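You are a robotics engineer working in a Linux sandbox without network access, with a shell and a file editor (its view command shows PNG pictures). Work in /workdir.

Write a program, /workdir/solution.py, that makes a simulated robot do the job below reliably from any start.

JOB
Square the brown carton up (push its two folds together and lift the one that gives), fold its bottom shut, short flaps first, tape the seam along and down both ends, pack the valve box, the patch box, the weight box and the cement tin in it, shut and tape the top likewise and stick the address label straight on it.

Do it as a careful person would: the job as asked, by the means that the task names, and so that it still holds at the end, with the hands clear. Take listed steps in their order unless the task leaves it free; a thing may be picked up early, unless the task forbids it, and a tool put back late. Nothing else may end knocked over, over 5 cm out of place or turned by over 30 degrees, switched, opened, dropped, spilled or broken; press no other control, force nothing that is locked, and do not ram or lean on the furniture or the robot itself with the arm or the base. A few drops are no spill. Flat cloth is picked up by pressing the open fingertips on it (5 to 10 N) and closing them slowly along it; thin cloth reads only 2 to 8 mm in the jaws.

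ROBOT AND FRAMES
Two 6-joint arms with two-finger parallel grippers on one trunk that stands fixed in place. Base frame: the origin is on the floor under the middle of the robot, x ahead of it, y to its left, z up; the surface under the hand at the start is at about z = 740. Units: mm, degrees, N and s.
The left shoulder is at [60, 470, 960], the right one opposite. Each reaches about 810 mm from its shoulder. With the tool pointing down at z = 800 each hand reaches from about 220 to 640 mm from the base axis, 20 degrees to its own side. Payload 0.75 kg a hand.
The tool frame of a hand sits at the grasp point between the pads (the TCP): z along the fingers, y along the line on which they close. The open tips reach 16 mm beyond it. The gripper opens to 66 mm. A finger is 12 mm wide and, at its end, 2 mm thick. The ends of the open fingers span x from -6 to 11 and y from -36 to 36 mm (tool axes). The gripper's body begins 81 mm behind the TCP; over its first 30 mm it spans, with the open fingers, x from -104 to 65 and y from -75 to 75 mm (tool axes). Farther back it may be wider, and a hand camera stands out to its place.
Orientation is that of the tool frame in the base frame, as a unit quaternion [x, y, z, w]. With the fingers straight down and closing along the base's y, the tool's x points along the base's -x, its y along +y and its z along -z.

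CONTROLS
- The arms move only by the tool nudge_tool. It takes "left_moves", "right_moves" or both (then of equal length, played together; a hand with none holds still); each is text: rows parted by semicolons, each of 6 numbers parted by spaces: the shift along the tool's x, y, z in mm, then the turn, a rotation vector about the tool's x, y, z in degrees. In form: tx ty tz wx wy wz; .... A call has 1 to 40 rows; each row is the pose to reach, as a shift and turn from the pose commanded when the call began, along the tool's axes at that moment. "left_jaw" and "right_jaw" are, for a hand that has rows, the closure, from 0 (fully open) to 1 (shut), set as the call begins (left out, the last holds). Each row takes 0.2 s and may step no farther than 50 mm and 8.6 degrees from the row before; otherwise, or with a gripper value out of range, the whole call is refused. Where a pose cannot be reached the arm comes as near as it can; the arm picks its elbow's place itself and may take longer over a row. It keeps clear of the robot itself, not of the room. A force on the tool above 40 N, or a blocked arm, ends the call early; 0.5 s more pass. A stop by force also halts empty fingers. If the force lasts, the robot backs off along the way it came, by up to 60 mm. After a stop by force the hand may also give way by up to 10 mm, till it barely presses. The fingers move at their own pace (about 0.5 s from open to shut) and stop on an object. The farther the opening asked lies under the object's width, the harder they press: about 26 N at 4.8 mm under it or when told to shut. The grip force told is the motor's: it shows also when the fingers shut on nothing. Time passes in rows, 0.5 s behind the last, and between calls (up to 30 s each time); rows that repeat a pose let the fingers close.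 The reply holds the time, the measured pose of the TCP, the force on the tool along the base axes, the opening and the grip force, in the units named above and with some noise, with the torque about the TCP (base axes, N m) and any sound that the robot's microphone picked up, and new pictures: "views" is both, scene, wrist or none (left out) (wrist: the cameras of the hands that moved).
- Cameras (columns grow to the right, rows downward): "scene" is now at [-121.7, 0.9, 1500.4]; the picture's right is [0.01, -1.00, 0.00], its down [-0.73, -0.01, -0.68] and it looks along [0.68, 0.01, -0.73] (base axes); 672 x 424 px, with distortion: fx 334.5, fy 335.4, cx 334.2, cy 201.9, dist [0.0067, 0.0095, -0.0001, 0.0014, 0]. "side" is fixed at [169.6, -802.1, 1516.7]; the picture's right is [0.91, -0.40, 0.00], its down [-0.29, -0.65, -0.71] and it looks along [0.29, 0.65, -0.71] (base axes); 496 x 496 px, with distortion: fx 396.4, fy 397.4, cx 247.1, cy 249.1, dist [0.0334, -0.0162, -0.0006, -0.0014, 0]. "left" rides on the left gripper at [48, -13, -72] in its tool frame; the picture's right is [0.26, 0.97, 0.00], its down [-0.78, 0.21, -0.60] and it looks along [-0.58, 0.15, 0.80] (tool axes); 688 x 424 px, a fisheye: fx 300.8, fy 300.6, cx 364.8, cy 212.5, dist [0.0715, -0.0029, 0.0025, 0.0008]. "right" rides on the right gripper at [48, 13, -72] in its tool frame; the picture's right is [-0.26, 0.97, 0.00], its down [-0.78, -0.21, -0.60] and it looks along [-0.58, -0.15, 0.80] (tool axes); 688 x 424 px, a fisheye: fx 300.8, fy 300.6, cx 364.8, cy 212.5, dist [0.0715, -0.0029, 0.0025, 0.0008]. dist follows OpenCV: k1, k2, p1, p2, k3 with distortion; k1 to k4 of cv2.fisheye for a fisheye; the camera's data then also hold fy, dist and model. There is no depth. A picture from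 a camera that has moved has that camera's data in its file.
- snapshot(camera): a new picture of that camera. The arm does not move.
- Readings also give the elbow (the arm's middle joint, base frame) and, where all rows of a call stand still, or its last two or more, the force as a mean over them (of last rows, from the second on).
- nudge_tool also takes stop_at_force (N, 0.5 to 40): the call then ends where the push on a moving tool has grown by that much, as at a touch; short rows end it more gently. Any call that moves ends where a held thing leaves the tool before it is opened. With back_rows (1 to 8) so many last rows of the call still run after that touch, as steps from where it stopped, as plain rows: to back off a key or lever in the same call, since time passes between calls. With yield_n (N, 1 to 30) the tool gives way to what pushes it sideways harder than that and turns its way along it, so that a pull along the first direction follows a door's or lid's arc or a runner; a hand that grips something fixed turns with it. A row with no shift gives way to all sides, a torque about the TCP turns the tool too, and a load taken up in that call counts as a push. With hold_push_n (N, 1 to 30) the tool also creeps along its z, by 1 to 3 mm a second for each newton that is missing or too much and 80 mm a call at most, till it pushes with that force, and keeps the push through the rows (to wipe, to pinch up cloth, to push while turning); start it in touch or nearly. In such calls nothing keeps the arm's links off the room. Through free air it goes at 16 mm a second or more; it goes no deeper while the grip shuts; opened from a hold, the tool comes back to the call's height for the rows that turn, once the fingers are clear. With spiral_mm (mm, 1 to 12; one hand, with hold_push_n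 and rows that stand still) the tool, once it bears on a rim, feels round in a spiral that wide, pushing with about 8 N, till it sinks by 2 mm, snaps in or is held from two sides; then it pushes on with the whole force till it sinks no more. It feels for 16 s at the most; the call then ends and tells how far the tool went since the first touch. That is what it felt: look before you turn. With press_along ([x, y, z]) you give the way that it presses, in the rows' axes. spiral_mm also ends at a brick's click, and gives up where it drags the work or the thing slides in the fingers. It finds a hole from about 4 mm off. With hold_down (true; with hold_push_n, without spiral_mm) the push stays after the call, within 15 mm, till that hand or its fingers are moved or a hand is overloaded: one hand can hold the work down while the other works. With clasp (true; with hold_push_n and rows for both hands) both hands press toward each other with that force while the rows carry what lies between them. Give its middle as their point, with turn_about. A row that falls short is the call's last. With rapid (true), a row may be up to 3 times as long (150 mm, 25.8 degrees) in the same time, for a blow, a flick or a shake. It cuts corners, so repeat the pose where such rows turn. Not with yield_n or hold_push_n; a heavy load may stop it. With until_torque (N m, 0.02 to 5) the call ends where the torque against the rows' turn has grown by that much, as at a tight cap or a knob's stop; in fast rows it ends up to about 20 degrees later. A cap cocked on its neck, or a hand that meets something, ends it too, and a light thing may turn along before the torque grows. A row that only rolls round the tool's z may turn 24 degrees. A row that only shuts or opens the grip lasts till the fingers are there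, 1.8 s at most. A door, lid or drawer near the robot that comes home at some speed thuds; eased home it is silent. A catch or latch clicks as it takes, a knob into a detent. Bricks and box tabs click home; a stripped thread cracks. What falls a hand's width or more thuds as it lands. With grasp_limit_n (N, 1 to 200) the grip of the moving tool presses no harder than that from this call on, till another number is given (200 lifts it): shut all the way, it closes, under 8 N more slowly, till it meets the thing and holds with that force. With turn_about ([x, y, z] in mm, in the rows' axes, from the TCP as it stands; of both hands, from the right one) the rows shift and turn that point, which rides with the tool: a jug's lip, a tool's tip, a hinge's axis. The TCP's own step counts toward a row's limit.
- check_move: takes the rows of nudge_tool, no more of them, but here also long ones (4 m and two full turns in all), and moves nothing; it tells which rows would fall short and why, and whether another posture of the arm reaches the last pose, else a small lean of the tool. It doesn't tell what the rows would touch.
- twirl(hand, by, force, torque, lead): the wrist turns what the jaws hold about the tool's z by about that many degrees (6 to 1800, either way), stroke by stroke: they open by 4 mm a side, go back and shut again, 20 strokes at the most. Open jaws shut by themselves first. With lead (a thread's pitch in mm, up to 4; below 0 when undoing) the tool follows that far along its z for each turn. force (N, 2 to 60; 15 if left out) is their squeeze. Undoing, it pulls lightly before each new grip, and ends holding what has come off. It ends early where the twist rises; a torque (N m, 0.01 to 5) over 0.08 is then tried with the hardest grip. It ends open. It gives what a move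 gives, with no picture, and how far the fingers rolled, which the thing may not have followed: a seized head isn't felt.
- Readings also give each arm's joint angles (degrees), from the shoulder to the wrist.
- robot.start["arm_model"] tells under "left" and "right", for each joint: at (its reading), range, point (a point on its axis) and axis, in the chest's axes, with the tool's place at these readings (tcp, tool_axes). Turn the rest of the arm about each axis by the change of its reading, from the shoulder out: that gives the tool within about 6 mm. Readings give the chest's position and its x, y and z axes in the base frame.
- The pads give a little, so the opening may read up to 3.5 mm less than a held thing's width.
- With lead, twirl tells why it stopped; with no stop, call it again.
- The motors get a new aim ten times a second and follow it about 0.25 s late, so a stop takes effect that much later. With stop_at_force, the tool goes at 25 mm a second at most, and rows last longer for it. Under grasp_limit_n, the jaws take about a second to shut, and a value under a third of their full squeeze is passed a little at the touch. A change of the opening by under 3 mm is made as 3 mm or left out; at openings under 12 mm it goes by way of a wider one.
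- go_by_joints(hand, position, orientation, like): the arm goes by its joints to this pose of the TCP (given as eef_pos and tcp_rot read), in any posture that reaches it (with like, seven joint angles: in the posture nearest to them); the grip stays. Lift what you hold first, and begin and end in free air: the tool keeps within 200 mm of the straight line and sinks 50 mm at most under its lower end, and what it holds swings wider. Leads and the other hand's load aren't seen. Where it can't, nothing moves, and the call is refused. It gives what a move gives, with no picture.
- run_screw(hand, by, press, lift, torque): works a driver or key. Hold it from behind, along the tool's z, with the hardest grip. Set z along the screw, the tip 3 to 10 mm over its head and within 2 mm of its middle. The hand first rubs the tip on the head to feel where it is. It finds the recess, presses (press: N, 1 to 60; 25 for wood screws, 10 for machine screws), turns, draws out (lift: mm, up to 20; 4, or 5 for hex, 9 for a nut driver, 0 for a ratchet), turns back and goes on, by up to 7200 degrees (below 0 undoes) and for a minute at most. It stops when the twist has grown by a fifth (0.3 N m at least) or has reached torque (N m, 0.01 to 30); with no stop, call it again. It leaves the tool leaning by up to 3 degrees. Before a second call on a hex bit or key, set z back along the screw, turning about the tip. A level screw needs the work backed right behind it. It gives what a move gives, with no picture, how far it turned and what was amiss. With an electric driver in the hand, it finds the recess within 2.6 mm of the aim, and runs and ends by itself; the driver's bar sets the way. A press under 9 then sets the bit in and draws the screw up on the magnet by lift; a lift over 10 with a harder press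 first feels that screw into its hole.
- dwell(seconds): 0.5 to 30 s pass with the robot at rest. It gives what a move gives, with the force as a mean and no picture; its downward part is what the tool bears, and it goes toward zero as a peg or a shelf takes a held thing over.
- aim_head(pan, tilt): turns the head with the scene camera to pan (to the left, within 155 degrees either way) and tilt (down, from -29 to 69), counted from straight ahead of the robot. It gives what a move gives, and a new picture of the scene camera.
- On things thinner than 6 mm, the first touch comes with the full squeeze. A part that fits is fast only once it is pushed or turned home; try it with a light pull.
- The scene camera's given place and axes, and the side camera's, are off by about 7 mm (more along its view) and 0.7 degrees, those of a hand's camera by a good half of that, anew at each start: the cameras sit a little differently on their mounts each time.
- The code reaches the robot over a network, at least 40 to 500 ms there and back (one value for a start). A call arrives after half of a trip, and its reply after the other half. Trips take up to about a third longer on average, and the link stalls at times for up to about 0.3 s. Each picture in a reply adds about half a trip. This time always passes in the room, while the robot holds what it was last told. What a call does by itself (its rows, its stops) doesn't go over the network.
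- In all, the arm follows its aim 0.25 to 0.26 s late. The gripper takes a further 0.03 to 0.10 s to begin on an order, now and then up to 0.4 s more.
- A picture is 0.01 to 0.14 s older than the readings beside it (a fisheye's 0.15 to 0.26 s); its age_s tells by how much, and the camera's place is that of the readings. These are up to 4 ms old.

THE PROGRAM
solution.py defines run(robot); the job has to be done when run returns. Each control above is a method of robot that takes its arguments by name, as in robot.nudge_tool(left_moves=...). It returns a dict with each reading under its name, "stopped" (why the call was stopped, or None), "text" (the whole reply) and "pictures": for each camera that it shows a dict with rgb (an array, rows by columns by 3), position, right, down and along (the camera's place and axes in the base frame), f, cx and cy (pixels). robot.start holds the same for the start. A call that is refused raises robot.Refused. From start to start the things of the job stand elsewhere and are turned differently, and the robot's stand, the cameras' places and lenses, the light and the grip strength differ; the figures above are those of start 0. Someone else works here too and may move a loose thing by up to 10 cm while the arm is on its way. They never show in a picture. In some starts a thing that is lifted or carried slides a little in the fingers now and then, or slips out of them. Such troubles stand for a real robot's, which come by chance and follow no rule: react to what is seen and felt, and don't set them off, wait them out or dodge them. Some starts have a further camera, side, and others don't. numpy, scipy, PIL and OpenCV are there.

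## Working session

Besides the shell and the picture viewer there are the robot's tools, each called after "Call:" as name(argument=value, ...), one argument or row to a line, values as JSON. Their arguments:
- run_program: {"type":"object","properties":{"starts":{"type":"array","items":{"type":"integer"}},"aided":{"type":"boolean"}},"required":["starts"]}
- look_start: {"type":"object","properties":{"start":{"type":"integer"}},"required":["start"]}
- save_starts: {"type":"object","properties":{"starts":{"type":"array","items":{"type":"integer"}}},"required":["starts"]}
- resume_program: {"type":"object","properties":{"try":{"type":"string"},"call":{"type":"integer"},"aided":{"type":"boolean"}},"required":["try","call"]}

Start 0 reads:
t: 0.0
left_eef_pos: [352.1, 35.4, 958.8]
left_tcp_rot: [0.0, 1.0, 0.006, -0.003]
left_ft_force: [0.0, 0.7, -0.3]
left_wrist_torque: [0.02, 0.01, 0.04]
left_grip_width: 66.0
left_finger_force: 0.1
left_joint angles: [56.1, 36.5, 0.0, 54.8, 0.0, 89.4, 56.0]
left_elbow: [186.0, 282.0, 1165.8]
right_eef_pos: [474.4, -337.7, 989.4]
right_tcp_rot: [0.0, 1.0, -0.002, -0.005]
right_ft_force: [-1.1, 0.1, -0.8]
right_wrist_torque: [0.04, 0.0, 0.03]
right_grip_width: 66.0
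right_finger_force: 0.1
right_joint angles: [17.7, 16.1, 0.0, 82.1, 0.1, 82.5, 17.6]
right_elbow: [194.0, -427.0, 1231.9]
chest position: [-0.1, 0.0, 959.9]
chest axes: [[1.0, 0.0, 0.0], [0.0, 1.0, 0.0], [0.0, 0.0, 1.0]]
head pan, tilt: [0.6, 46.9]
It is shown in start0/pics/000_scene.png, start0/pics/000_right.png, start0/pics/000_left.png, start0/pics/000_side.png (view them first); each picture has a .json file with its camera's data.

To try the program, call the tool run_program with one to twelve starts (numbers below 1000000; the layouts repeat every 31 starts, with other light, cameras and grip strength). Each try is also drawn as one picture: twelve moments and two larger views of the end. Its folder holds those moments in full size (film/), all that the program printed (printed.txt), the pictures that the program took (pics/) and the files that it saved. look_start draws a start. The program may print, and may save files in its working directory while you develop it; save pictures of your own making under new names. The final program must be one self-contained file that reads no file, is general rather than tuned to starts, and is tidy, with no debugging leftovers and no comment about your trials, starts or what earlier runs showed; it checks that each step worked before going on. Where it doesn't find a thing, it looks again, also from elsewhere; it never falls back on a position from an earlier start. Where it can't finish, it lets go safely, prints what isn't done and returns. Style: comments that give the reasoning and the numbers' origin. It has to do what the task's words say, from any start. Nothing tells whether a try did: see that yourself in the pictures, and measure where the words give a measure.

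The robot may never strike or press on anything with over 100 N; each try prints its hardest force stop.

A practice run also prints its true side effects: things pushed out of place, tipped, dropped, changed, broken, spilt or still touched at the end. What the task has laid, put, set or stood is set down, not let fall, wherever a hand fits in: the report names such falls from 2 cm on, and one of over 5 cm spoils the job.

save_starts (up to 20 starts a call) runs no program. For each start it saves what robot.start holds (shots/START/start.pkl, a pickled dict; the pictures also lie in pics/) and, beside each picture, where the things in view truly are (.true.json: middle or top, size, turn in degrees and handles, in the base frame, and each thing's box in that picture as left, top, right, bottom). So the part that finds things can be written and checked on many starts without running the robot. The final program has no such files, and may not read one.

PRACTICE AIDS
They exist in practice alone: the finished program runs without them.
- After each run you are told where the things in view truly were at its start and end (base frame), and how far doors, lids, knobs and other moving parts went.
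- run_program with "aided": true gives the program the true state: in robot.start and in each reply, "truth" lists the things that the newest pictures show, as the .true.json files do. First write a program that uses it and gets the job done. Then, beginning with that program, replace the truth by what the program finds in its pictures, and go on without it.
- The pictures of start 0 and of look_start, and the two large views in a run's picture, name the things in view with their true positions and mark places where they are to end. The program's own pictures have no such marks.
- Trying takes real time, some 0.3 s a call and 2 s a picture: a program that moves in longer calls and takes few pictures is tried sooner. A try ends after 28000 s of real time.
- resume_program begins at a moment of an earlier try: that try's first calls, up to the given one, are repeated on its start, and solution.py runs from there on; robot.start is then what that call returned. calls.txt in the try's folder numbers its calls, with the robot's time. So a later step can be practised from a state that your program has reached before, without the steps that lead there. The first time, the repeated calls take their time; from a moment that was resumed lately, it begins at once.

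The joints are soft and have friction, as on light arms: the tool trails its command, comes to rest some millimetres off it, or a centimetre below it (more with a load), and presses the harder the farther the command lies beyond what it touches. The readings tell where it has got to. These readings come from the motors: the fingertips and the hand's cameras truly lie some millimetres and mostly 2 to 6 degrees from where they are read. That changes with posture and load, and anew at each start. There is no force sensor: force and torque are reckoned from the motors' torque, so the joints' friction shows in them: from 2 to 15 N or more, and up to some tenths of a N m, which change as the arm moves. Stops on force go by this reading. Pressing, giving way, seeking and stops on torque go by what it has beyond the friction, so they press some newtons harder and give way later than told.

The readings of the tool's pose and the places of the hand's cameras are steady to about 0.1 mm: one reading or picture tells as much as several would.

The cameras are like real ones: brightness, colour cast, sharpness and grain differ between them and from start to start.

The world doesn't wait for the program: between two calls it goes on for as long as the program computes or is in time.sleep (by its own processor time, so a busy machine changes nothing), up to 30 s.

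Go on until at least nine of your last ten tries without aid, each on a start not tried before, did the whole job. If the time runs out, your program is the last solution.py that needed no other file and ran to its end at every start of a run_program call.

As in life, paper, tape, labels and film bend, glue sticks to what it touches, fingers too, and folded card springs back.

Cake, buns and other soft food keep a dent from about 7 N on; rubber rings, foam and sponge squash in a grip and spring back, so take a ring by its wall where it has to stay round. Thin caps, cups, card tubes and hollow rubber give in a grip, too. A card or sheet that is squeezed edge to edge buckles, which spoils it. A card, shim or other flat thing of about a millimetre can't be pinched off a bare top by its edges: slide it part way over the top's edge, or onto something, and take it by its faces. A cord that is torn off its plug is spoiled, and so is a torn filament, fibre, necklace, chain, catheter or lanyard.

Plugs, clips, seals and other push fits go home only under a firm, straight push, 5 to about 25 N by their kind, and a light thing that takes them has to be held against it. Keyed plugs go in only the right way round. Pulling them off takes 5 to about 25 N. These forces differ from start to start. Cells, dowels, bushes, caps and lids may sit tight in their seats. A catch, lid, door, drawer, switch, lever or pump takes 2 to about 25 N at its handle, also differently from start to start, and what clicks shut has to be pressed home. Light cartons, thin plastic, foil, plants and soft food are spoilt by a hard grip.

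```bash
cd /workdir; ls -laR . | head -50; cat start0/pics/*.json; nproc; free -g; python3 -c "import cv2, scipy, numpy; print(cv2.__version__, scipy.__version__, numpy.__version__)"
```

```text
.:
total 16
drwxr-xr-x  4 agent agent 4096 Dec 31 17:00 .
drwxr-xr-x 22 root  root  4096 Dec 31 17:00 ..
drwxr-xr-x  2 agent agent 4096 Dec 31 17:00 pics
drwxr-xr-x  3 agent agent 4096 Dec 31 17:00 start0

./pics:
total 8
drwxr-xr-x 2 agent agent 4096 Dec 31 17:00 .
drwxr-xr-x 4 agent agent 4096 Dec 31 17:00 ..

./start0:
total 12
drwxr-xr-x 3 agent agent 4096 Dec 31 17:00 .
drwxr-xr-x 4 agent agent 4096 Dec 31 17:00 ..
drwxr-xr-x 2 agent agent 4096 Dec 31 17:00 pics

./start0/pics:
total 1632
drwxr-xr-x 2 agent agent   4096 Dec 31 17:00 .
drwxr-xr-x 3 agent agent   4096 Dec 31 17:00 ..
-rw-r--r-- 1 agent agent    271 Jan  1  1970 000_left.json
-rw-r--r-- 1 agent agent 443516 Jan  1  1970 000_left.png
-rw-r--r-- 1 agent agent    272 Jan  1  1970 000_right.json
-rw-r--r-- 1 agent agent 410543 Jan  1  1970 000_right.png
-rw-r--r-- 1 agent agent    270 Jan  1  1970 000_scene.json
-rw-r--r-- 1 agent agent 374671 Jan  1  1970 000_scene.png
-rw-r--r-- 1 agent agent    276 Jan  1  1970 000_side.json
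-rw-r--r-- 1 agent agent 409344 Jan  1  1970 000_side.png
{"position": [303.8, 22.2, 1030.4], "right": [-0.2555, 0.9667, 0.0121], "down": [0.7793, 0.1986, 0.5944], "along": [0.5722, 0.1612, -0.8041], "f": 300.8, "cx": 364.8, "cy": 212.5, "fy": 300.6, "dist": [0.0715, -0.0029, 0.0025, 0.0008], "model": "fisheye", "age_s": 0.174}{"position": [426.5, -325.6, 1062.7], "right": [0.2554, 0.9668, -0.006], "down": [0.7821, -0.203, 0.5893], "along": [0.5685, -0.1552, -0.8079], "f": 300.8, "cx": 364.8, "cy": 212.5, "fy": 300.6, "dist": [0.0715, -0.0029, 0.0025, 0.0008], "model": "fisheye", "age_s": 0.17}{"position": [-121.7, 0.9, 1500.4], "right": [0.011, -0.9999, 0.0], "down": [-0.7304, -0.008, -0.683], "along": [0.6829, 0.0075, -0.7305], "f": 334.5, "cx": 334.2, "cy": 201.9, "fy": 335.4, "dist": [0.0067, 0.0095, -0.0001, 0.0014, 0], "model": "radial", "age_s": 0.096}{"position": [169.6, -802.1, 1516.7], "right": [0.9146, -0.4043, 0.0], "down": [-0.2862, -0.6474, -0.7063], "along": [0.2856, 0.646, -0.7079], "f": 396.4, "cx": 247.1, "cy": 249.1, "fy": 397.4, "dist": [0.0334, -0.0162, -0.0006, -0.0014, 0], "model": "radial", "age_s": 0.102}2
               total        used        free      shared  buff/cache   available
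Mem:               3           0           3           0           0           3
Swap:              0           0           0
4.12.0 1.16.1 2.3.5
```

View /workdir/start0/pics/000_scene.png

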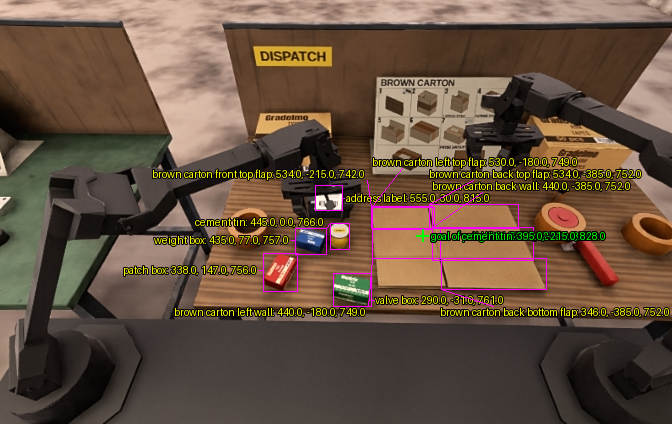

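View /workdir/start0/pics/000_side.png

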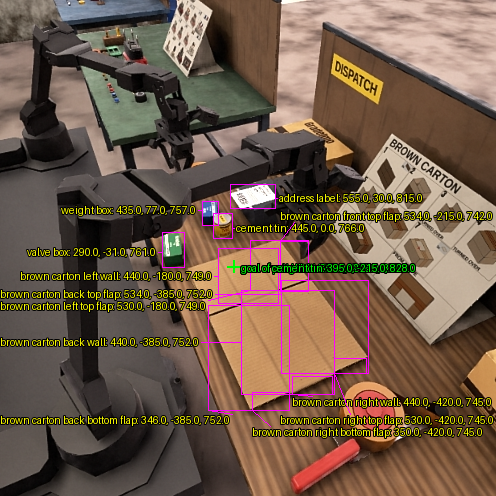

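View /workdir/start0/pics/000_left.png

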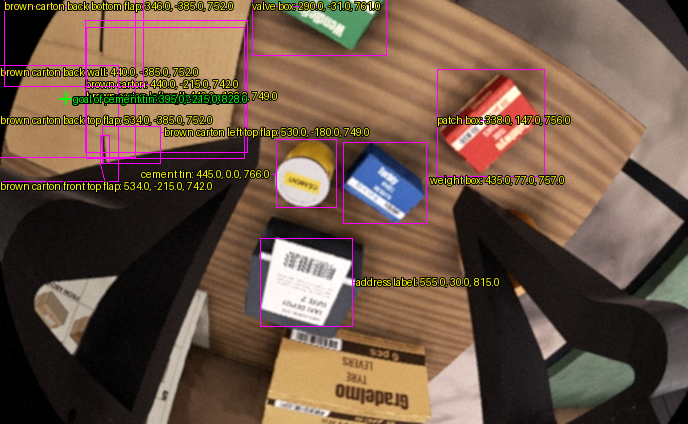

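View /workdir/start0/pics/000_right.png

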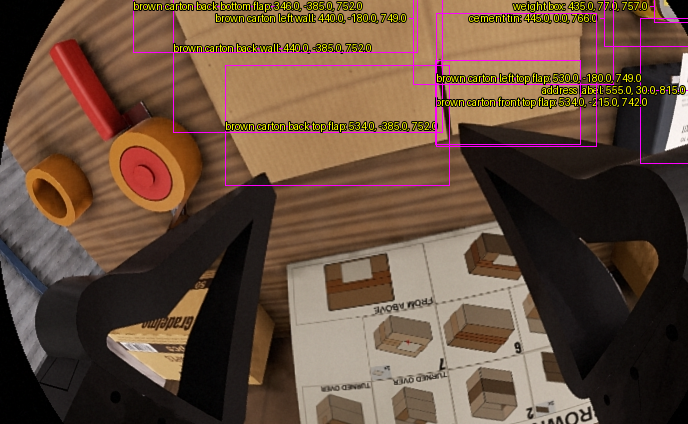

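Call:
save_starts(
  starts=[0,1,2,3,4,5,6,7,8,9,10,11,12,13,14,15,16,17,18,19],
)

```text
shots/0: start.pkl, pics/000_scene.true.json, pics/000_right.true.json, pics/000_left.true.json, pics/000_side.true.json
shots/1: start.pkl, pics/000_scene.true.json, pics/000_right.true.json, pics/000_left.true.json, pics/000_side.true.json
shots/2: start.pkl, pics/000_scene.true.json, pics/000_right.true.json, pics/000_left.true.json, pics/000_side.true.json
shots/3: start.pkl, pics/000_scene.true.json, pics/000_right.true.json, pics/000_left.true.json, pics/000_side.true.json
shots/4: start.pkl, pics/000_scene.true.json, pics/000_right.true.json, pics/000_left.true.json, pics/000_side.true.json
shots/5: start.pkl, pics/000_scene.true.json, pics/000_right.true.json, pics/000_left.true.json, pics/000_side.true.json
shots/6: start.pkl, pics/000_scene.true.json, pics/000_right.true.json, pics/000_left.true.json, pics/000_side.true.json
shots/7: start.pkl, pics/000_scene.true.json, pics/000_right.true.json, pics/000_left.true.json, pics/000_side.true.json
shots/8: start.pkl, pics/000_scene.true.json, pics/000_right.true.json, pics/000_left.true.json, pics/000_side.true.json
shots/9: start.pkl, pics/000_scene.true.json, pics/000_right.true.json, pics/000_left.true.json, pics/000_side.true.json
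shots/10: start.pkl, pics/000_scene.true.json, pics/000_right.true.json, pics/000_left.true.json, pics/000_side.true.json
shots/11: start.pkl, pics/000_scene.true.json, pics/000_right.true.json, pics/000_left.true.json, pics/000_side.true.json
shots/12: start.pkl, pics/000_scene.true.json, pics/000_right.true.json, pics/000_left.true.json, pics/000_side.true.json
shots/13: start.pkl, pics/000_scene.true.json, pics/000_right.true.json, pics/000_left.true.json, pics/000_side.true.json
shots/14: start.pkl, pics/000_scene.true.json, pics/000_right.true.json, pics/000_left.true.json, pics/000_side.true.json
shots/15: start.pkl, pics/000_scene.true.json, pics/000_right.true.json, pics/000_left.true.json, pics/000_side.true.json
shots/16: start.pkl, pics/000_scene.true.json, pics/000_right.true.json, pics/000_left.true.json, pics/000_side.true.json
shots/17: start.pkl, pics/000_scene.true.json, pics/000_right.true.json, pics/000_left.true.json, pics/000_side.true.json
shots/18: start.pkl, pics/000_scene.true.json, pics/000_right.true.json, pics/000_left.true.json, pics/000_side.true.json
shots/19: start.pkl, pics/000_scene.true.json, pics/000_right.true.json, pics/000_left.true.json, pics/000_side.true.json
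```

```bash
cd /workdir; ls -R shots | head -40
```

```text
shots:
0
1
10
11
12
13
14
15
16
17
18
19
2
3
4
5
6
7
8
9

shots/0:
pics
start.pkl

shots/0/pics:
000_left.json
000_left.png
000_left.true.json
000_right.json
000_right.png
000_right.true.json
000_scene.json
000_scene.png
000_scene.true.json
000_side.json
000_side.png
000_side.true.json
```

Call:
save_starts(
  starts=[20,21,22,23,24,25,26,27,28,29,30],
)

```text
shots/20: start.pkl, pics/000_scene.true.json, pics/000_right.true.json, pics/000_left.true.json, pics/000_side.true.json
shots/21: start.pkl, pics/000_scene.true.json, pics/000_right.true.json, pics/000_left.true.json, pics/000_side.true.json
shots/22: start.pkl, pics/000_scene.true.json, pics/000_right.true.json, pics/000_left.true.json, pics/000_side.true.json
shots/23: start.pkl, pics/000_scene.true.json, pics/000_right.true.json, pics/000_left.true.json, pics/000_side.true.json
shots/24: start.pkl, pics/000_scene.true.json, pics/000_right.true.json, pics/000_left.true.json, pics/000_side.true.json
shots/25: start.pkl, pics/000_scene.true.json, pics/000_right.true.json, pics/000_left.true.json, pics/000_side.true.json
shots/26: start.pkl, pics/000_scene.true.json, pics/000_right.true.json, pics/000_left.true.json, pics/000_side.true.json
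shots/27: start.pkl, pics/000_scene.true.json, pics/000_right.true.json, pics/000_left.true.json, pics/000_side.true.json
shots/28: start.pkl, pics/000_scene.true.json, pics/000_right.true.json, pics/000_left.true.json, pics/000_side.true.json
shots/29: start.pkl, pics/000_scene.true.json, pics/000_right.true.json, pics/000_left.true.json, pics/000_side.true.json
shots/30: start.pkl, pics/000_scene.true.json, pics/000_right.true.json, pics/000_left.true.json, pics/000_side.true.json
```

```bash
cd /workdir; cat shots/0/pics/000_scene.true.json; echo; python3 -c "
import pickle
s=pickle.load(open('shots/0/start.pkl','rb'))
for k,v in s.items():
    if k=='pictures':
        for c,p in v.items(): print(c,{a:(b if a!='rgb' else b.shape) for a,b in p.items()})
    else: print(k,':',v)
"
```

```text
{"time_s": 0.0, "things": [{"name": "brown carton", "centre": [440.0, -215.0, 742.0], "size": [240.0, 101.0, 4.0], "yaw": -90.0, "tilt": 0, "foot_top_z": [740.0, 743.0]}, {"name": "valve box", "centre": [290.0, -31.0, 761.0], "size": [85.0, 48.0, 42.0], "yaw": -102.0, "tilt": 0, "foot_top_z": [740.0, 782.0], "box": [333, 273, 371, 306]}, {"name": "brown carton inside", "top": [395.0, -215.0, 828.0], "size": [228.0, 158.0], "yaw": -90.0}, {"name": "patch box", "centre": [338.0, 147.0, 756.0], "size": [80.0, 52.0, 32.0], "yaw": -21.0, "tilt": 0, "foot_top_z": [740.0, 772.0], "box": [263, 253, 297, 291]}, {"name": "weight box", "centre": [435.0, 77.0, 757.0], "size": [70.0, 45.0, 34.0], "yaw": 72.0, "tilt": 0, "foot_top_z": [740.0, 774.0], "box": [295, 228, 326, 254]}, {"name": "cement tin", "centre": [445.0, 0.0, 766.0], "size": [50.0, 50.0, 52.0], "yaw": -90.0, "tilt": 0, "foot_top_z": [740.0, 792.0], "box": [330, 223, 349, 249]}, {"name": "address label", "centre": [555.0, 30.0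, 815.0], "size": [76.0, 114.0, 0.0], "yaw": -90.0, "tilt": 0, "foot_top_z": [814.0, 816.0], "box": [315, 185, 342, 210]}, {"name": "brown carton back wall", "centre": [440.0, -385.0, 752.0], "moves": "turns", "axis": [-1.0, 0.0, 0.0], "pivot": [440.0, -505.0, 750.0], "now": 178.0, "shut_open": [90.0, 0.0], "box": [432, 227, 533, 260]}, {"name": "brown carton back top flap", "centre": [534.0, -385.0, 752.0], "handles": [[569.0, -385.0, 752.0]], "moves": "turns", "axis": [0.0, 1.0, 0.0], "pivot": [491.0, -385.0, 752.0], "now": 0.0, "shut_open": [90.0, 0.0], "box": [429, 204, 518, 228]}, {"name": "brown carton right wall", "centre": [440.0, -420.0, 745.0], "moves": "turns", "axis": [-1.0, 0.0, 0.0], "pivot": [440.0, -335.0, 743.0], "now": 2.0, "shut_open": [90.0, 0.0]}, {"name": "brown carton right top flap", "centre": [530.0, -420.0, 745.0], "handles": [[565.0, -420.0, 745.0]], "moves": "turns", "axis": [0.0, -1.0, 0.03], "pivot": [487.0, -420.0, 745.0], "now": -0.0, "shut_open": [90.0, 0.0]}, {"name": "brown carton back bottom flap", "centre": [346.0, -385.0, 752.0], "handles": [[311.0, -424.0, 752.0]], "moves": "turns", "axis": [0.0, -1.0, 0.0], "pivot": [389.0, -385.0, 752.0], "now": 0.0, "shut_open": [90.0, 0.0], "box": [441, 258, 546, 289]}, {"name": "brown carton front top flap", "centre": [534.0, -215.0, 742.0], "handles": [[569.0, -215.0, 742.0]], "moves": "turns", "axis": [0.0, -1.0, 0.0], "pivot": [491.0, -215.0, 742.0], "now": 0.0, "shut_open": [90.0, 0.0], "box": [371, 207, 434, 228]}, {"name": "brown carton right bottom flap", "centre": [350.0, -420.0, 745.0], "handles": [[315.0, -393.0, 744.0]], "moves": "turns", "axis": [0.0, 1.0, -0.03], "pivot": [393.0, -420.0, 745.0], "now": -0.0, "shut_open": [90.0, 0.0]}, {"name": "brown carton left wall", "centre": [440.0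, -180.0, 749.0], "moves": "turns", "axis": [-1.0, 0.0, 0.0], "pivot": [440.0, -265.0, 750.0], "now": 2.0, "shut_open": [90.0, 0.0], "box": [372, 228, 440, 258]}, {"name": "brown carton left top flap", "centre": [530.0, -180.0, 749.0], "handles": [[565.0, -180.0, 749.0]], "moves": "turns", "axis": [0.0, 1.0, -0.03], "pivot": [487.0, -180.0, 749.0], "now": 0.0, "shut_open": [90.0, 0.0], "box": [372, 206, 432, 229]}]}
stopped : None
text : t: 0.0
left_eef_pos: [352.1, 35.4, 958.8]
left_tcp_rot: [0.0, 1.0, 0.006, -0.003]
left_ft_force: [0.0, 0.7, -0.3]
left_wrist_torque: [0.02, 0.01, 0.04]
left_grip_width: 66.0
left_finger_force: 0.1
left_joint angles: [56.1, 36.5, 0.0, 54.8, 0.0, 89.4, 56.0]
left_elbow: [186.0, 282.0, 1165.8]
right_eef_pos: [474.4, -337.7, 989.4]
right_tcp_rot: [0.0, 1.0, -0.002, -0.005]
right_ft_force: [-1.1, 0.1, -0.8]
right_wrist_torque: [0.04, 0.0, 0.03]
right_grip_width: 66.0
right_finger_force: 0.1
right_joint angles: [17.7, 16.1, 0.0, 82.1, 0.1, 82.5, 17.6]
right_elbow: [194.0, -427.0, 1231.9]
chest position: [-0.1, 0.0, 959.9]
chest axes: [[1.0, 0.0, 0.0], [0.0, 1.0, 0.0], [0.0, 0.0, 1.0]]
head pan, tilt: [0.6, 46.9]
t : 0.0
left_eef_pos : [352.1, 35.4, 958.8]
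left_tcp_rot : [0.0, 1.0, 0.006, -0.003]
left_ft_force : [0.0, 0.7, -0.3]
left_wrist_torque : [0.02, 0.01, 0.04]
left_grip_width : 66.0
left_finger_force : 0.1
left_joint angles : [56.1, 36.5, 0.0, 54.8, 0.0, 89.4, 56.0]
left_elbow : [186.0, 282.0, 1165.8]
right_eef_pos : [474.4, -337.7, 989.4]
right_tcp_rot : [0.0, 1.0, -0.002, -0.005]
right_ft_force : [-1.1, 0.1, -0.8]
right_wrist_torque : [0.04, 0.0, 0.03]
right_grip_width : 66.0
right_finger_force : 0.1
right_joint angles : [17.7, 16.1, 0.0, 82.1, 0.1, 82.5, 17.6]
right_elbow : [194.0, -427.0, 1231.9]
chest position : [-0.1, 0.0, 959.9]
chest axes : [[1.0, 0.0, 0.0], [0.0, 1.0, 0.0], [0.0, 0.0, 1.0]]
head pan, tilt : [0.6, 46.9]
scene {'position': array([-1.2170e+02,  9.0000e-01,  1.5004e+03]), 'right': array([ 0.011 , -0.9999,  0.    ]), 'down': array([-0.7304, -0.008 , -0.683 ]), 'along': array([ 0.6829,  0.0075, -0.7305]), 'f': 334.5, 'cx': 334.2, 'cy': 201.9, 'fy': 335.4, 'dist': array([ 0.0067,  0.0095, -0.0001,  0.0014,  0.    ]), 'model': 'radial', 'age_s': 0.096, 'rgb': (424, 672, 3)}
right {'position': array([ 426.5, -325.6, 1062.7]), 'right': array([ 0.2554,  0.9668, -0.006 ]), 'down': array([ 0.7821, -0.203 ,  0.5893]), 'along': array([ 0.5685, -0.1552, -0.8079]), 'f': 300.8, 'cx': 364.8, 'cy': 212.5, 'fy': 300.6, 'dist': array([ 0.0715, -0.0029,  0.0025,  0.0008]), 'model': 'fisheye', 'age_s': 0.17, 'rgb': (424, 688, 3)}
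left {'position': array([ 303.8,   22.2, 1030.4]), 'right': array([-0.2555,  0.9667,  0.0121]), 'down': array([0.7793, 0.1986, 0.5944]), 'along': array([ 0.5722,  0.1612, -0.8041]), 'f': 300.8, 'cx': 364.8, 'cy': 212.5, 'fy': 300.6, 'dist': array([ 0.0715, -0.0029,  0.0025,  0.0008]), 'model': 'fisheye', 'age_s': 0.174, 'rgb': (424, 688, 3)}
side {'position': array([ 169.6, -802.1, 1516.7]), 'right': array([ 0.9146, -0.4043,  0.    ]), 'down': array([-0.2862, -0.6474, -0.7063]), 'along': array([ 0.2856,  0.646 , -0.7079]), 'f': 396.4, 'cx': 247.1, 'cy': 249.1, 'fy': 397.4, 'dist': array([ 0.0334, -0.0162, -0.0006, -0.0014,  0.    ]), 'model': 'radial', 'age_s': 0.102, 'rgb': (496, 496, 3)}
arm_model : {'left': {'at': [56.09, 36.53, 0.0, 54.81, -0.03, 89.44, 56.03], 'range': [[-175.0, 175.0], [-104.0, 70.0], [0.0, 0.0], [2.0, 178.0], [-175.0, 175.0], [-105.0, 126.0], [-175.0, 175.0]], 'point': [[60.0, 470.0, -48.0], [60.0, 470.0, 0.0], [60.0, 470.0, 0.0], [186.3, 282.1, 205.6], [297.8, 116.1, 200.9], [353.6, 33.2, 198.6], [352.9, 34.4, 93.8]], 'axis': [[0.0, 0.0, -1.0], [0.83, 0.5578, 0.0], [0.0, 0.0, 0.0], [0.83, 0.5578, 0.0], [-0.5577, 0.8297, 0.0235], [0.83, 0.5578, 0.0005], [0.0072, -0.0117, 0.9999]], 'slides': [False, False, False, False, False, False, False], 'tcp': [352.2, 35.5, -1.1], 'tool_axes': [[-1.0, 0.0003, 0.0064], [0.0004, 0.9999, 0.0117], [-0.0064, 0.0117, -0.9999]]}, 'right': {'at': [17.66, 16.09, 0.0, 82.07, 0.05, 82.51, 17.56], 'range': [[-175.0, 175.0], [-104.0, 70.0], [0.0, 0.0], [2.0, 178.0], [-175.0, 175.0], [-105.0, 126.0], [-175.0, 175.0]], 'point': [[60.0, -470.0, -48.1], [60.0, -470.0, 0.0], [60.0, -470.0, 0.0], [193.8, -427.4, 271.7], [382.4, -367.3, 243.3], [476.7, -337.3, 229.1], [475.5, -337.6, 124.4]], 'axis': [[0.0, 0.0, 1.0], [-0.3034, 0.9529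, 0.0], [0.0, 0.0, 0.0], [-0.3034, 0.9529, 0.0], [0.9432, 0.3003, -0.1421], [-0.3033, 0.9529, 0.0009], [-0.0116, -0.0027, -0.9999]], 'slides': [False, False, False, False, False, False, False], 'tcp': [474.5, -337.8, 29.4], 'tool_axes': [[-0.9999, -0.0008, 0.0108], [-0.0008, 1.0, -0.0027], [-0.0108, -0.0027, -0.9999]]}}
```

```bash
cd /workdir; python3 -c "
import json,pickle,glob
for i in range(31):
    T={}
    for f in glob.glob(f'shots/{i}/pics/*.true.json'):
        for t in json.load(open(f))['things']: T[t['name']]=t
    s=pickle.load(open(f'shots/{i}/start.pkl','rb'))
    def g(n):
        if n not in T: return 'none'
        t=T[n]; return '%4d %4d %3d y%4d'%(*t['centre'],t['yaw'])
    print(i,'C',g('brown carton'),T['brown carton']['size'],'|V',g('valve box'),'|P',g('patch box'),'|W',g('weight box'),'|T',g('cement tin'),'|L',g('address label'), 'side' in s['pictures'])
    if i==0: print(list(T))
"
python3 -c "
import json,pickle,glob
names=set()
for i in range(31):
    T={}
    for f in glob.glob(f'/workdir/shots/{i}/pics/*.true.json'):
        for t in json.load(open(f))['things']: T[t['name']]=t
    names|=set(T)
    s=pickle.load(open(f'/workdir/shots/{i}/start.pkl','rb'))
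    print(i,[T[n]['size'] for n in ['valve box','patch box','weight box','cement tin','address label'] if n in T],s['left_eef_pos'],s['right_eef_pos'],s['chest position'],s['head pan, tilt'])
print(names)
"
```

```text
0 C  440 -215 742 y -90 [240.0, 101.0, 4.0] |V  290  -31 761 y-102 |P  338  147 756 y -21 |W  435   77 757 y  72 |T  445    0 766 y -90 |L  555   30 815 y -90 True
['brown carton', 'valve box', 'brown carton inside', 'patch box', 'weight box', 'cement tin', 'address label', 'brown carton back wall', 'brown carton back top flap', 'brown carton right wall', 'brown carton right top flap', 'brown carton back bottom flap', 'brown carton front top flap', 'brown carton right bottom flap', 'brown carton left wall', 'brown carton left top flap']
1 C  442 -192 742 y -75 [240.0, 101.0, 4.0] |V  317  270 761 y-166 |P  435  121 756 y 165 |W  407  224 757 y -89 |T  361   26 766 y -94 |L  566  149 815 y -59 True
0 [[85.0, 48.0, 42.0], [80.0, 52.0, 32.0], [70.0, 45.0, 34.0], [50.0, 50.0, 52.0], [76.0, 114.0, 0.0]] [352.1, 35.4, 958.8] [474.4, -337.7, 989.4] [-0.1, 0.0, 959.9] [0.6, 46.9]
1 [[85.0, 48.0, 42.0], [80.0, 52.0, 32.0], [70.0, 45.0, 34.0], [50.0, 50.0, 52.0], [76.0, 114.0, 0.0]] [341.2, 95.9, 1029.9] [379.5, -175.8, 991.3] [-0.0, -0.2, 959.9] [7.3, 56.6]
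2 [[85.0, 48.0, 42.0], [80.0, 52.0, 32.0], [70.0, 45.0, 34.0], [50.0, 50.0, 52.0], [76.0, 114.0, 0.0]] [281.0, 72.6, 1071.5] [366.6, -248.0, 1035.8] [-0.0, 0.0, 960.0] [-7.8, 50.3]
3 [[85.0, 48.0, 42.0], [80.0, 52.0, 32.0], [70.0, 45.0, 34.0], [50.0, 50.0, 52.0], [76.0, 114.0, 0.0]] [277.9, 83.3, 1081.6] [306.5, -177.0, 1061.2] [-0.1, -0.0, 960.0] [3.5, 50.8]
4 [[85.0, 48.0, 42.0], [80.0, 52.0, 32.0], [70.0, 45.0, 34.0], [50.0, 50.0, 52.0], [76.0, 114.0, 0.0]] [370.7, 653.5, 948.2] [358.3, -215.7, 1054.6] [0.1, -0.1, 960.0] [-14.0, 53.7]
5 [[85.0, 48.0, 42.0], [80.0, 52.0, 32.0], [70.0, 45.0, 34.0], [50.0, 50.0, 52.0], [76.0, 114.0, 0.0]] [316.6, 159.2, 1037.3] [325.5, -139.1, 1035.9] [0.0, 0.1, 960.0] [16.6, 41.2]
6 [[85.0, 48.0, 42.0], [80.0, 52.0, 32.0], [70.0, 45.0, 34.0], [50.0, 50.0, 52.0], [76.0, 114.0, 0.0]] [328.8, 131.5, 1017.5] [389.5, -150.6, 959.8] [-0.1, 0.2, 960.0] [8.2, 51.9]
7 [[85.0, 48.0, 42.0], [80.0, 52.0, 32.0], [70.0, 45.0, 34.0], [50.0, 50.0, 52.0], [76.0, 114.0, 0.0]] [327.0, 133.9, 1024.8] [378.2, -178.0, 1004.4] [0.0, -0.1, 960.0] [7.5, 49.9]
8 [[85.0, 48.0, 42.0], [80.0, 52.0, 32.0], [70.0, 45.0, 34.0], [50.0, 50.0, 52.0], [76.0, 114.0, 0.0]] [419.2, 393.3, 1051.7] [352.9, -14.1, 957.8] [-0.0, 0.1, 959.9] [25.8, 58.6]
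9 [[85.0, 48.0, 42.0], [80.0, 52.0, 32.0], [70.0, 45.0, 34.0], [50.0, 50.0, 52.0], [76.0, 114.0, 0.0]] [287.3, 42.6, 1050.7] [374.5, -263.0, 1016.7] [-0.2, 0.1, 959.8] [-11.4, 43.5]
10 [[85.0, 48.0, 42.0], [80.0, 52.0, 32.0], [70.0, 45.0, 34.0], [50.0, 50.0, 52.0], [76.0, 114.0, 0.0]] [365.7, 203.6, 1023.6] [329.5, -128.8, 990.8] [0.1, 0.0, 960.0] [12.8, 58.4]
11 [[85.0, 48.0, 42.0], [80.0, 52.0, 32.0], [70.0, 45.0, 34.0], [50.0, 50.0, 52.0], [76.0, 114.0, 0.0]] [351.3, 43.9, 1001.4] [361.1, -211.1, 1044.4] [-0.0, 0.1, 960.1] [-9.5, 59.0]
12 [[85.0, 48.0, 42.0], [80.0, 52.0, 32.0], [70.0, 45.0, 34.0], [50.0, 50.0, 52.0], [76.0, 114.0, 0.0]] [269.9, 107.7, 1063.7] [315.3, -161.2, 1040.4] [-0.1, 0.1, 959.9] [17.5, 48.0]
13 [[85.0, 48.0, 42.0], [80.0, 52.0, 32.0], [70.0, 45.0, 34.0], [50.0, 50.0, 52.0], [76.0, 114.0, 0.0]] [332.0, 123.1, 1011.3] [263.7, -120.7, 1073.4] [0.1, -0.1, 960.1] [-4.0, 45.0]
14 [[85.0, 48.0, 42.0], [80.0, 52.0, 32.0], [70.0, 45.0, 34.0], [50.0, 50.0, 52.0], [76.0, 114.0, 0.0]] [366.7, 665.8, 1055.2] [363.7, -206.9, 1050.2] [0.1, -0.0, 959.9] [7.8, 44.4]
15 [[85.0, 48.0, 42.0], [80.0, 52.0, 32.0], [70.0, 45.0, 34.0], [50.0, 50.0, 52.0], [76.0, 114.0, 0.0]] [330.8, 127.2, 1024.7] [325.5, -139.0, 1027.1] [0.1, 0.1, 960.0] [-13.5, 58.3]
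16 [[85.0, 48.0, 42.0], [80.0, 52.0, 32.0], [70.0, 45.0, 34.0], [50.0, 50.0, 52.0], [76.0, 114.0, 0.0]] [332.5, 121.9, 1028.5] [315.2, -162.5, 1075.9] [0.1, -0.1, 960.0] [8.2, 48.3]
17 [[85.0, 48.0, 42.0], [80.0, 52.0, 32.0], [70.0, 45.0, 34.0], [50.0, 50.0, 52.0], [76.0, 114.0, 0.0]] [352.3, 34.5, 996.0] [421.9, -294.2, 996.1] [0.2, 0.0, 959.9] [-6.1, 54.4]
18 [[85.0, 48.0, 42.0], [80.0, 52.0, 32.0], [70.0, 45.0, 34.0], [50.0, 50.0, 52.0], [76.0, 114.0, 0.0]] [271.5, 102.6, 1068.7] [265.1, -117.7, 1071.1] [0.1, -0.1, 959.8] [14.5, 51.1]
19 [[85.0, 48.0, 42.0], [80.0, 52.0, 32.0], [70.0, 45.0, 34.0], [50.0, 50.0, 52.0], [76.0, 114.0, 0.0]] [284.1, 59.4, 1053.9] [351.3, -226.8, 1052.0] [-0.1, -0.2, 959.9] [5.7, 52.4]
20 [[85.0, 48.0, 42.0], [80.0, 52.0, 32.0], [70.0, 45.0, 34.0], [50.0, 50.0, 52.0], [76.0, 114.0, 0.0]] [367.6, 199.0, 992.6] [274.9, -92.6, 1061.2] [-0.1, 0.2, 960.0] [-15.1, 55.8]
21 [[85.0, 48.0, 42.0], [80.0, 52.0, 32.0], [70.0, 45.0, 34.0], [50.0, 50.0, 52.0], [76.0, 114.0, 0.0]] [335.6, 113.1, 1022.5] [350.0, -229.1, 1052.0] [-0.0, -0.1, 959.9] [8.8, 42.4]
22 [[85.0, 48.0, 42.0], [80.0, 52.0, 32.0], [70.0, 45.0, 34.0], [50.0, 50.0, 52.0], [76.0, 114.0, 0.0]] [354.0, 7.0, 959.2] [406.4, -307.7, 1057.1] [0.1, 0.1, 960.2] [-5.1, 56.2]
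23 [[85.0, 48.0, 42.0], [80.0, 52.0, 32.0], [70.0, 45.0, 34.0], [50.0, 50.0, 52.0], [76.0, 114.0, 0.0]] [339.7, 99.3, 1023.9] [362.3, -209.2, 1051.4] [0.1, -0.0, 960.2] [5.9, 42.9]
24 [[85.0, 48.0, 42.0], [80.0, 52.0, 32.0], [70.0, 45.0, 34.0], [50.0, 50.0, 52.0], [76.0, 114.0, 0.0]] [273.3, 97.5, 1080.4] [323.2, -145.4, 1064.0] [0.2, -0.1, 960.0] [-19.8, 52.7]
25 [[85.0, 48.0, 42.0], [80.0, 52.0, 32.0], [70.0, 45.0, 34.0], [50.0, 50.0, 52.0], [76.0, 114.0, 0.0]] [382.3, 246.2, 986.1] [343.6, -86.7, 1036.5] [-0.0, -0.2, 960.1] [-10.5, 51.7]
26 [[85.0, 48.0, 42.0], [80.0, 52.0, 32.0], [70.0, 45.0, 34.0], [50.0, 50.0, 52.0], [76.0, 114.0, 0.0]] [334.4, 116.8, 1000.9] [328.1, -132.8, 1005.3] [0.1, 0.0, 960.1] [5.7, 41.1]
27 [[85.0, 48.0, 42.0], [80.0, 52.0, 32.0], [70.0, 45.0, 34.0], [50.0, 50.0, 52.0], [76.0, 114.0, 0.0]] [340.5, 97.1, 981.3] [387.3, -274.1, 1063.9] [0.2, -0.0, 959.9] [1.5, 44.7]
28 [[85.0, 48.0, 42.0], [80.0, 52.0, 32.0], [70.0, 45.0, 34.0], [50.0, 50.0, 52.0], [76.0, 114.0, 0.0]] [350.8, 50.7, 1021.3] [379.2, -288.3, 1032.3] [-0.1, 0.0, 959.7] [-14.0, 46.8]
29 [[85.0, 48.0, 42.0], [80.0, 52.0, 32.0], [70.0, 45.0, 34.0], [50.0, 50.0, 52.0], [76.0, 114.0, 0.0]] [274.3, 96.0, 1067.4] [352.5, -225.3, 1059.1] [0.0, 0.0, 960.0] [-3.5, 59.0]
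30 [[85.0, 48.0, 42.0], [80.0, 52.0, 32.0], [70.0, 45.0, 34.0], [50.0, 50.0, 52.0], [76.0, 114.0, 0.0]] [326.5, 137.3, 993.9] [315.2, -161.6, 1078.3] [-0.1, -0.2, 960.0] [-7.9, 60.2]
{'brown carton front top flap', 'brown carton left wall', 'brown carton left top flap', 'brown carton', 'address label', 'brown carton back wall', 'brown carton front bottom flap', 'label feeder', 'weight box', 'brown carton back top flap', 'red tape gun', 'valve box', 'brown carton inside', 'brown carton right wall', 'cement tin', 'brown carton left bottom flap', 'spare tape roll', 'patch box', 'brown carton right top flap', 'brown carton right bottom flap', 'brown carton back bottom flap'}Traceback (most recent call last):
  File "<string>", line 11, in <module>
    print(i,'C',g('brown carton'),T['brown carton']['size'],'|V',g('valve box'),'|P',g('patch box'),'|W',g('weight box'),'|T',g('cement tin'),'|L',g('address label'), 'side' in s['pictures'])
                                  ~^^^^^^^^^^^^^^^^
KeyError: 'brown carton'
```

```bash
cd /workdir; mkdir -p v; python3 -c "
import pickle,cv2,numpy as np
s=pickle.load(open('shots/0/start.pkl','rb'))
im=s['pictures']['scene']['rgb'][:,:,::-1]
cv2.imwrite('v/a.png',cv2.resize(im[60:330,220:672],None,fx=3,fy=3,interpolation=cv2.INTER_CUBIC))
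im=s['pictures']['side']['rgb'][:,:,::-1]
cv2.imwrite('v/b.png',cv2.resize(im[100:,130:],None,fx=3,fy=3,interpolation=cv2.INTER_CUBIC))
"
```

```text
(no output)
```

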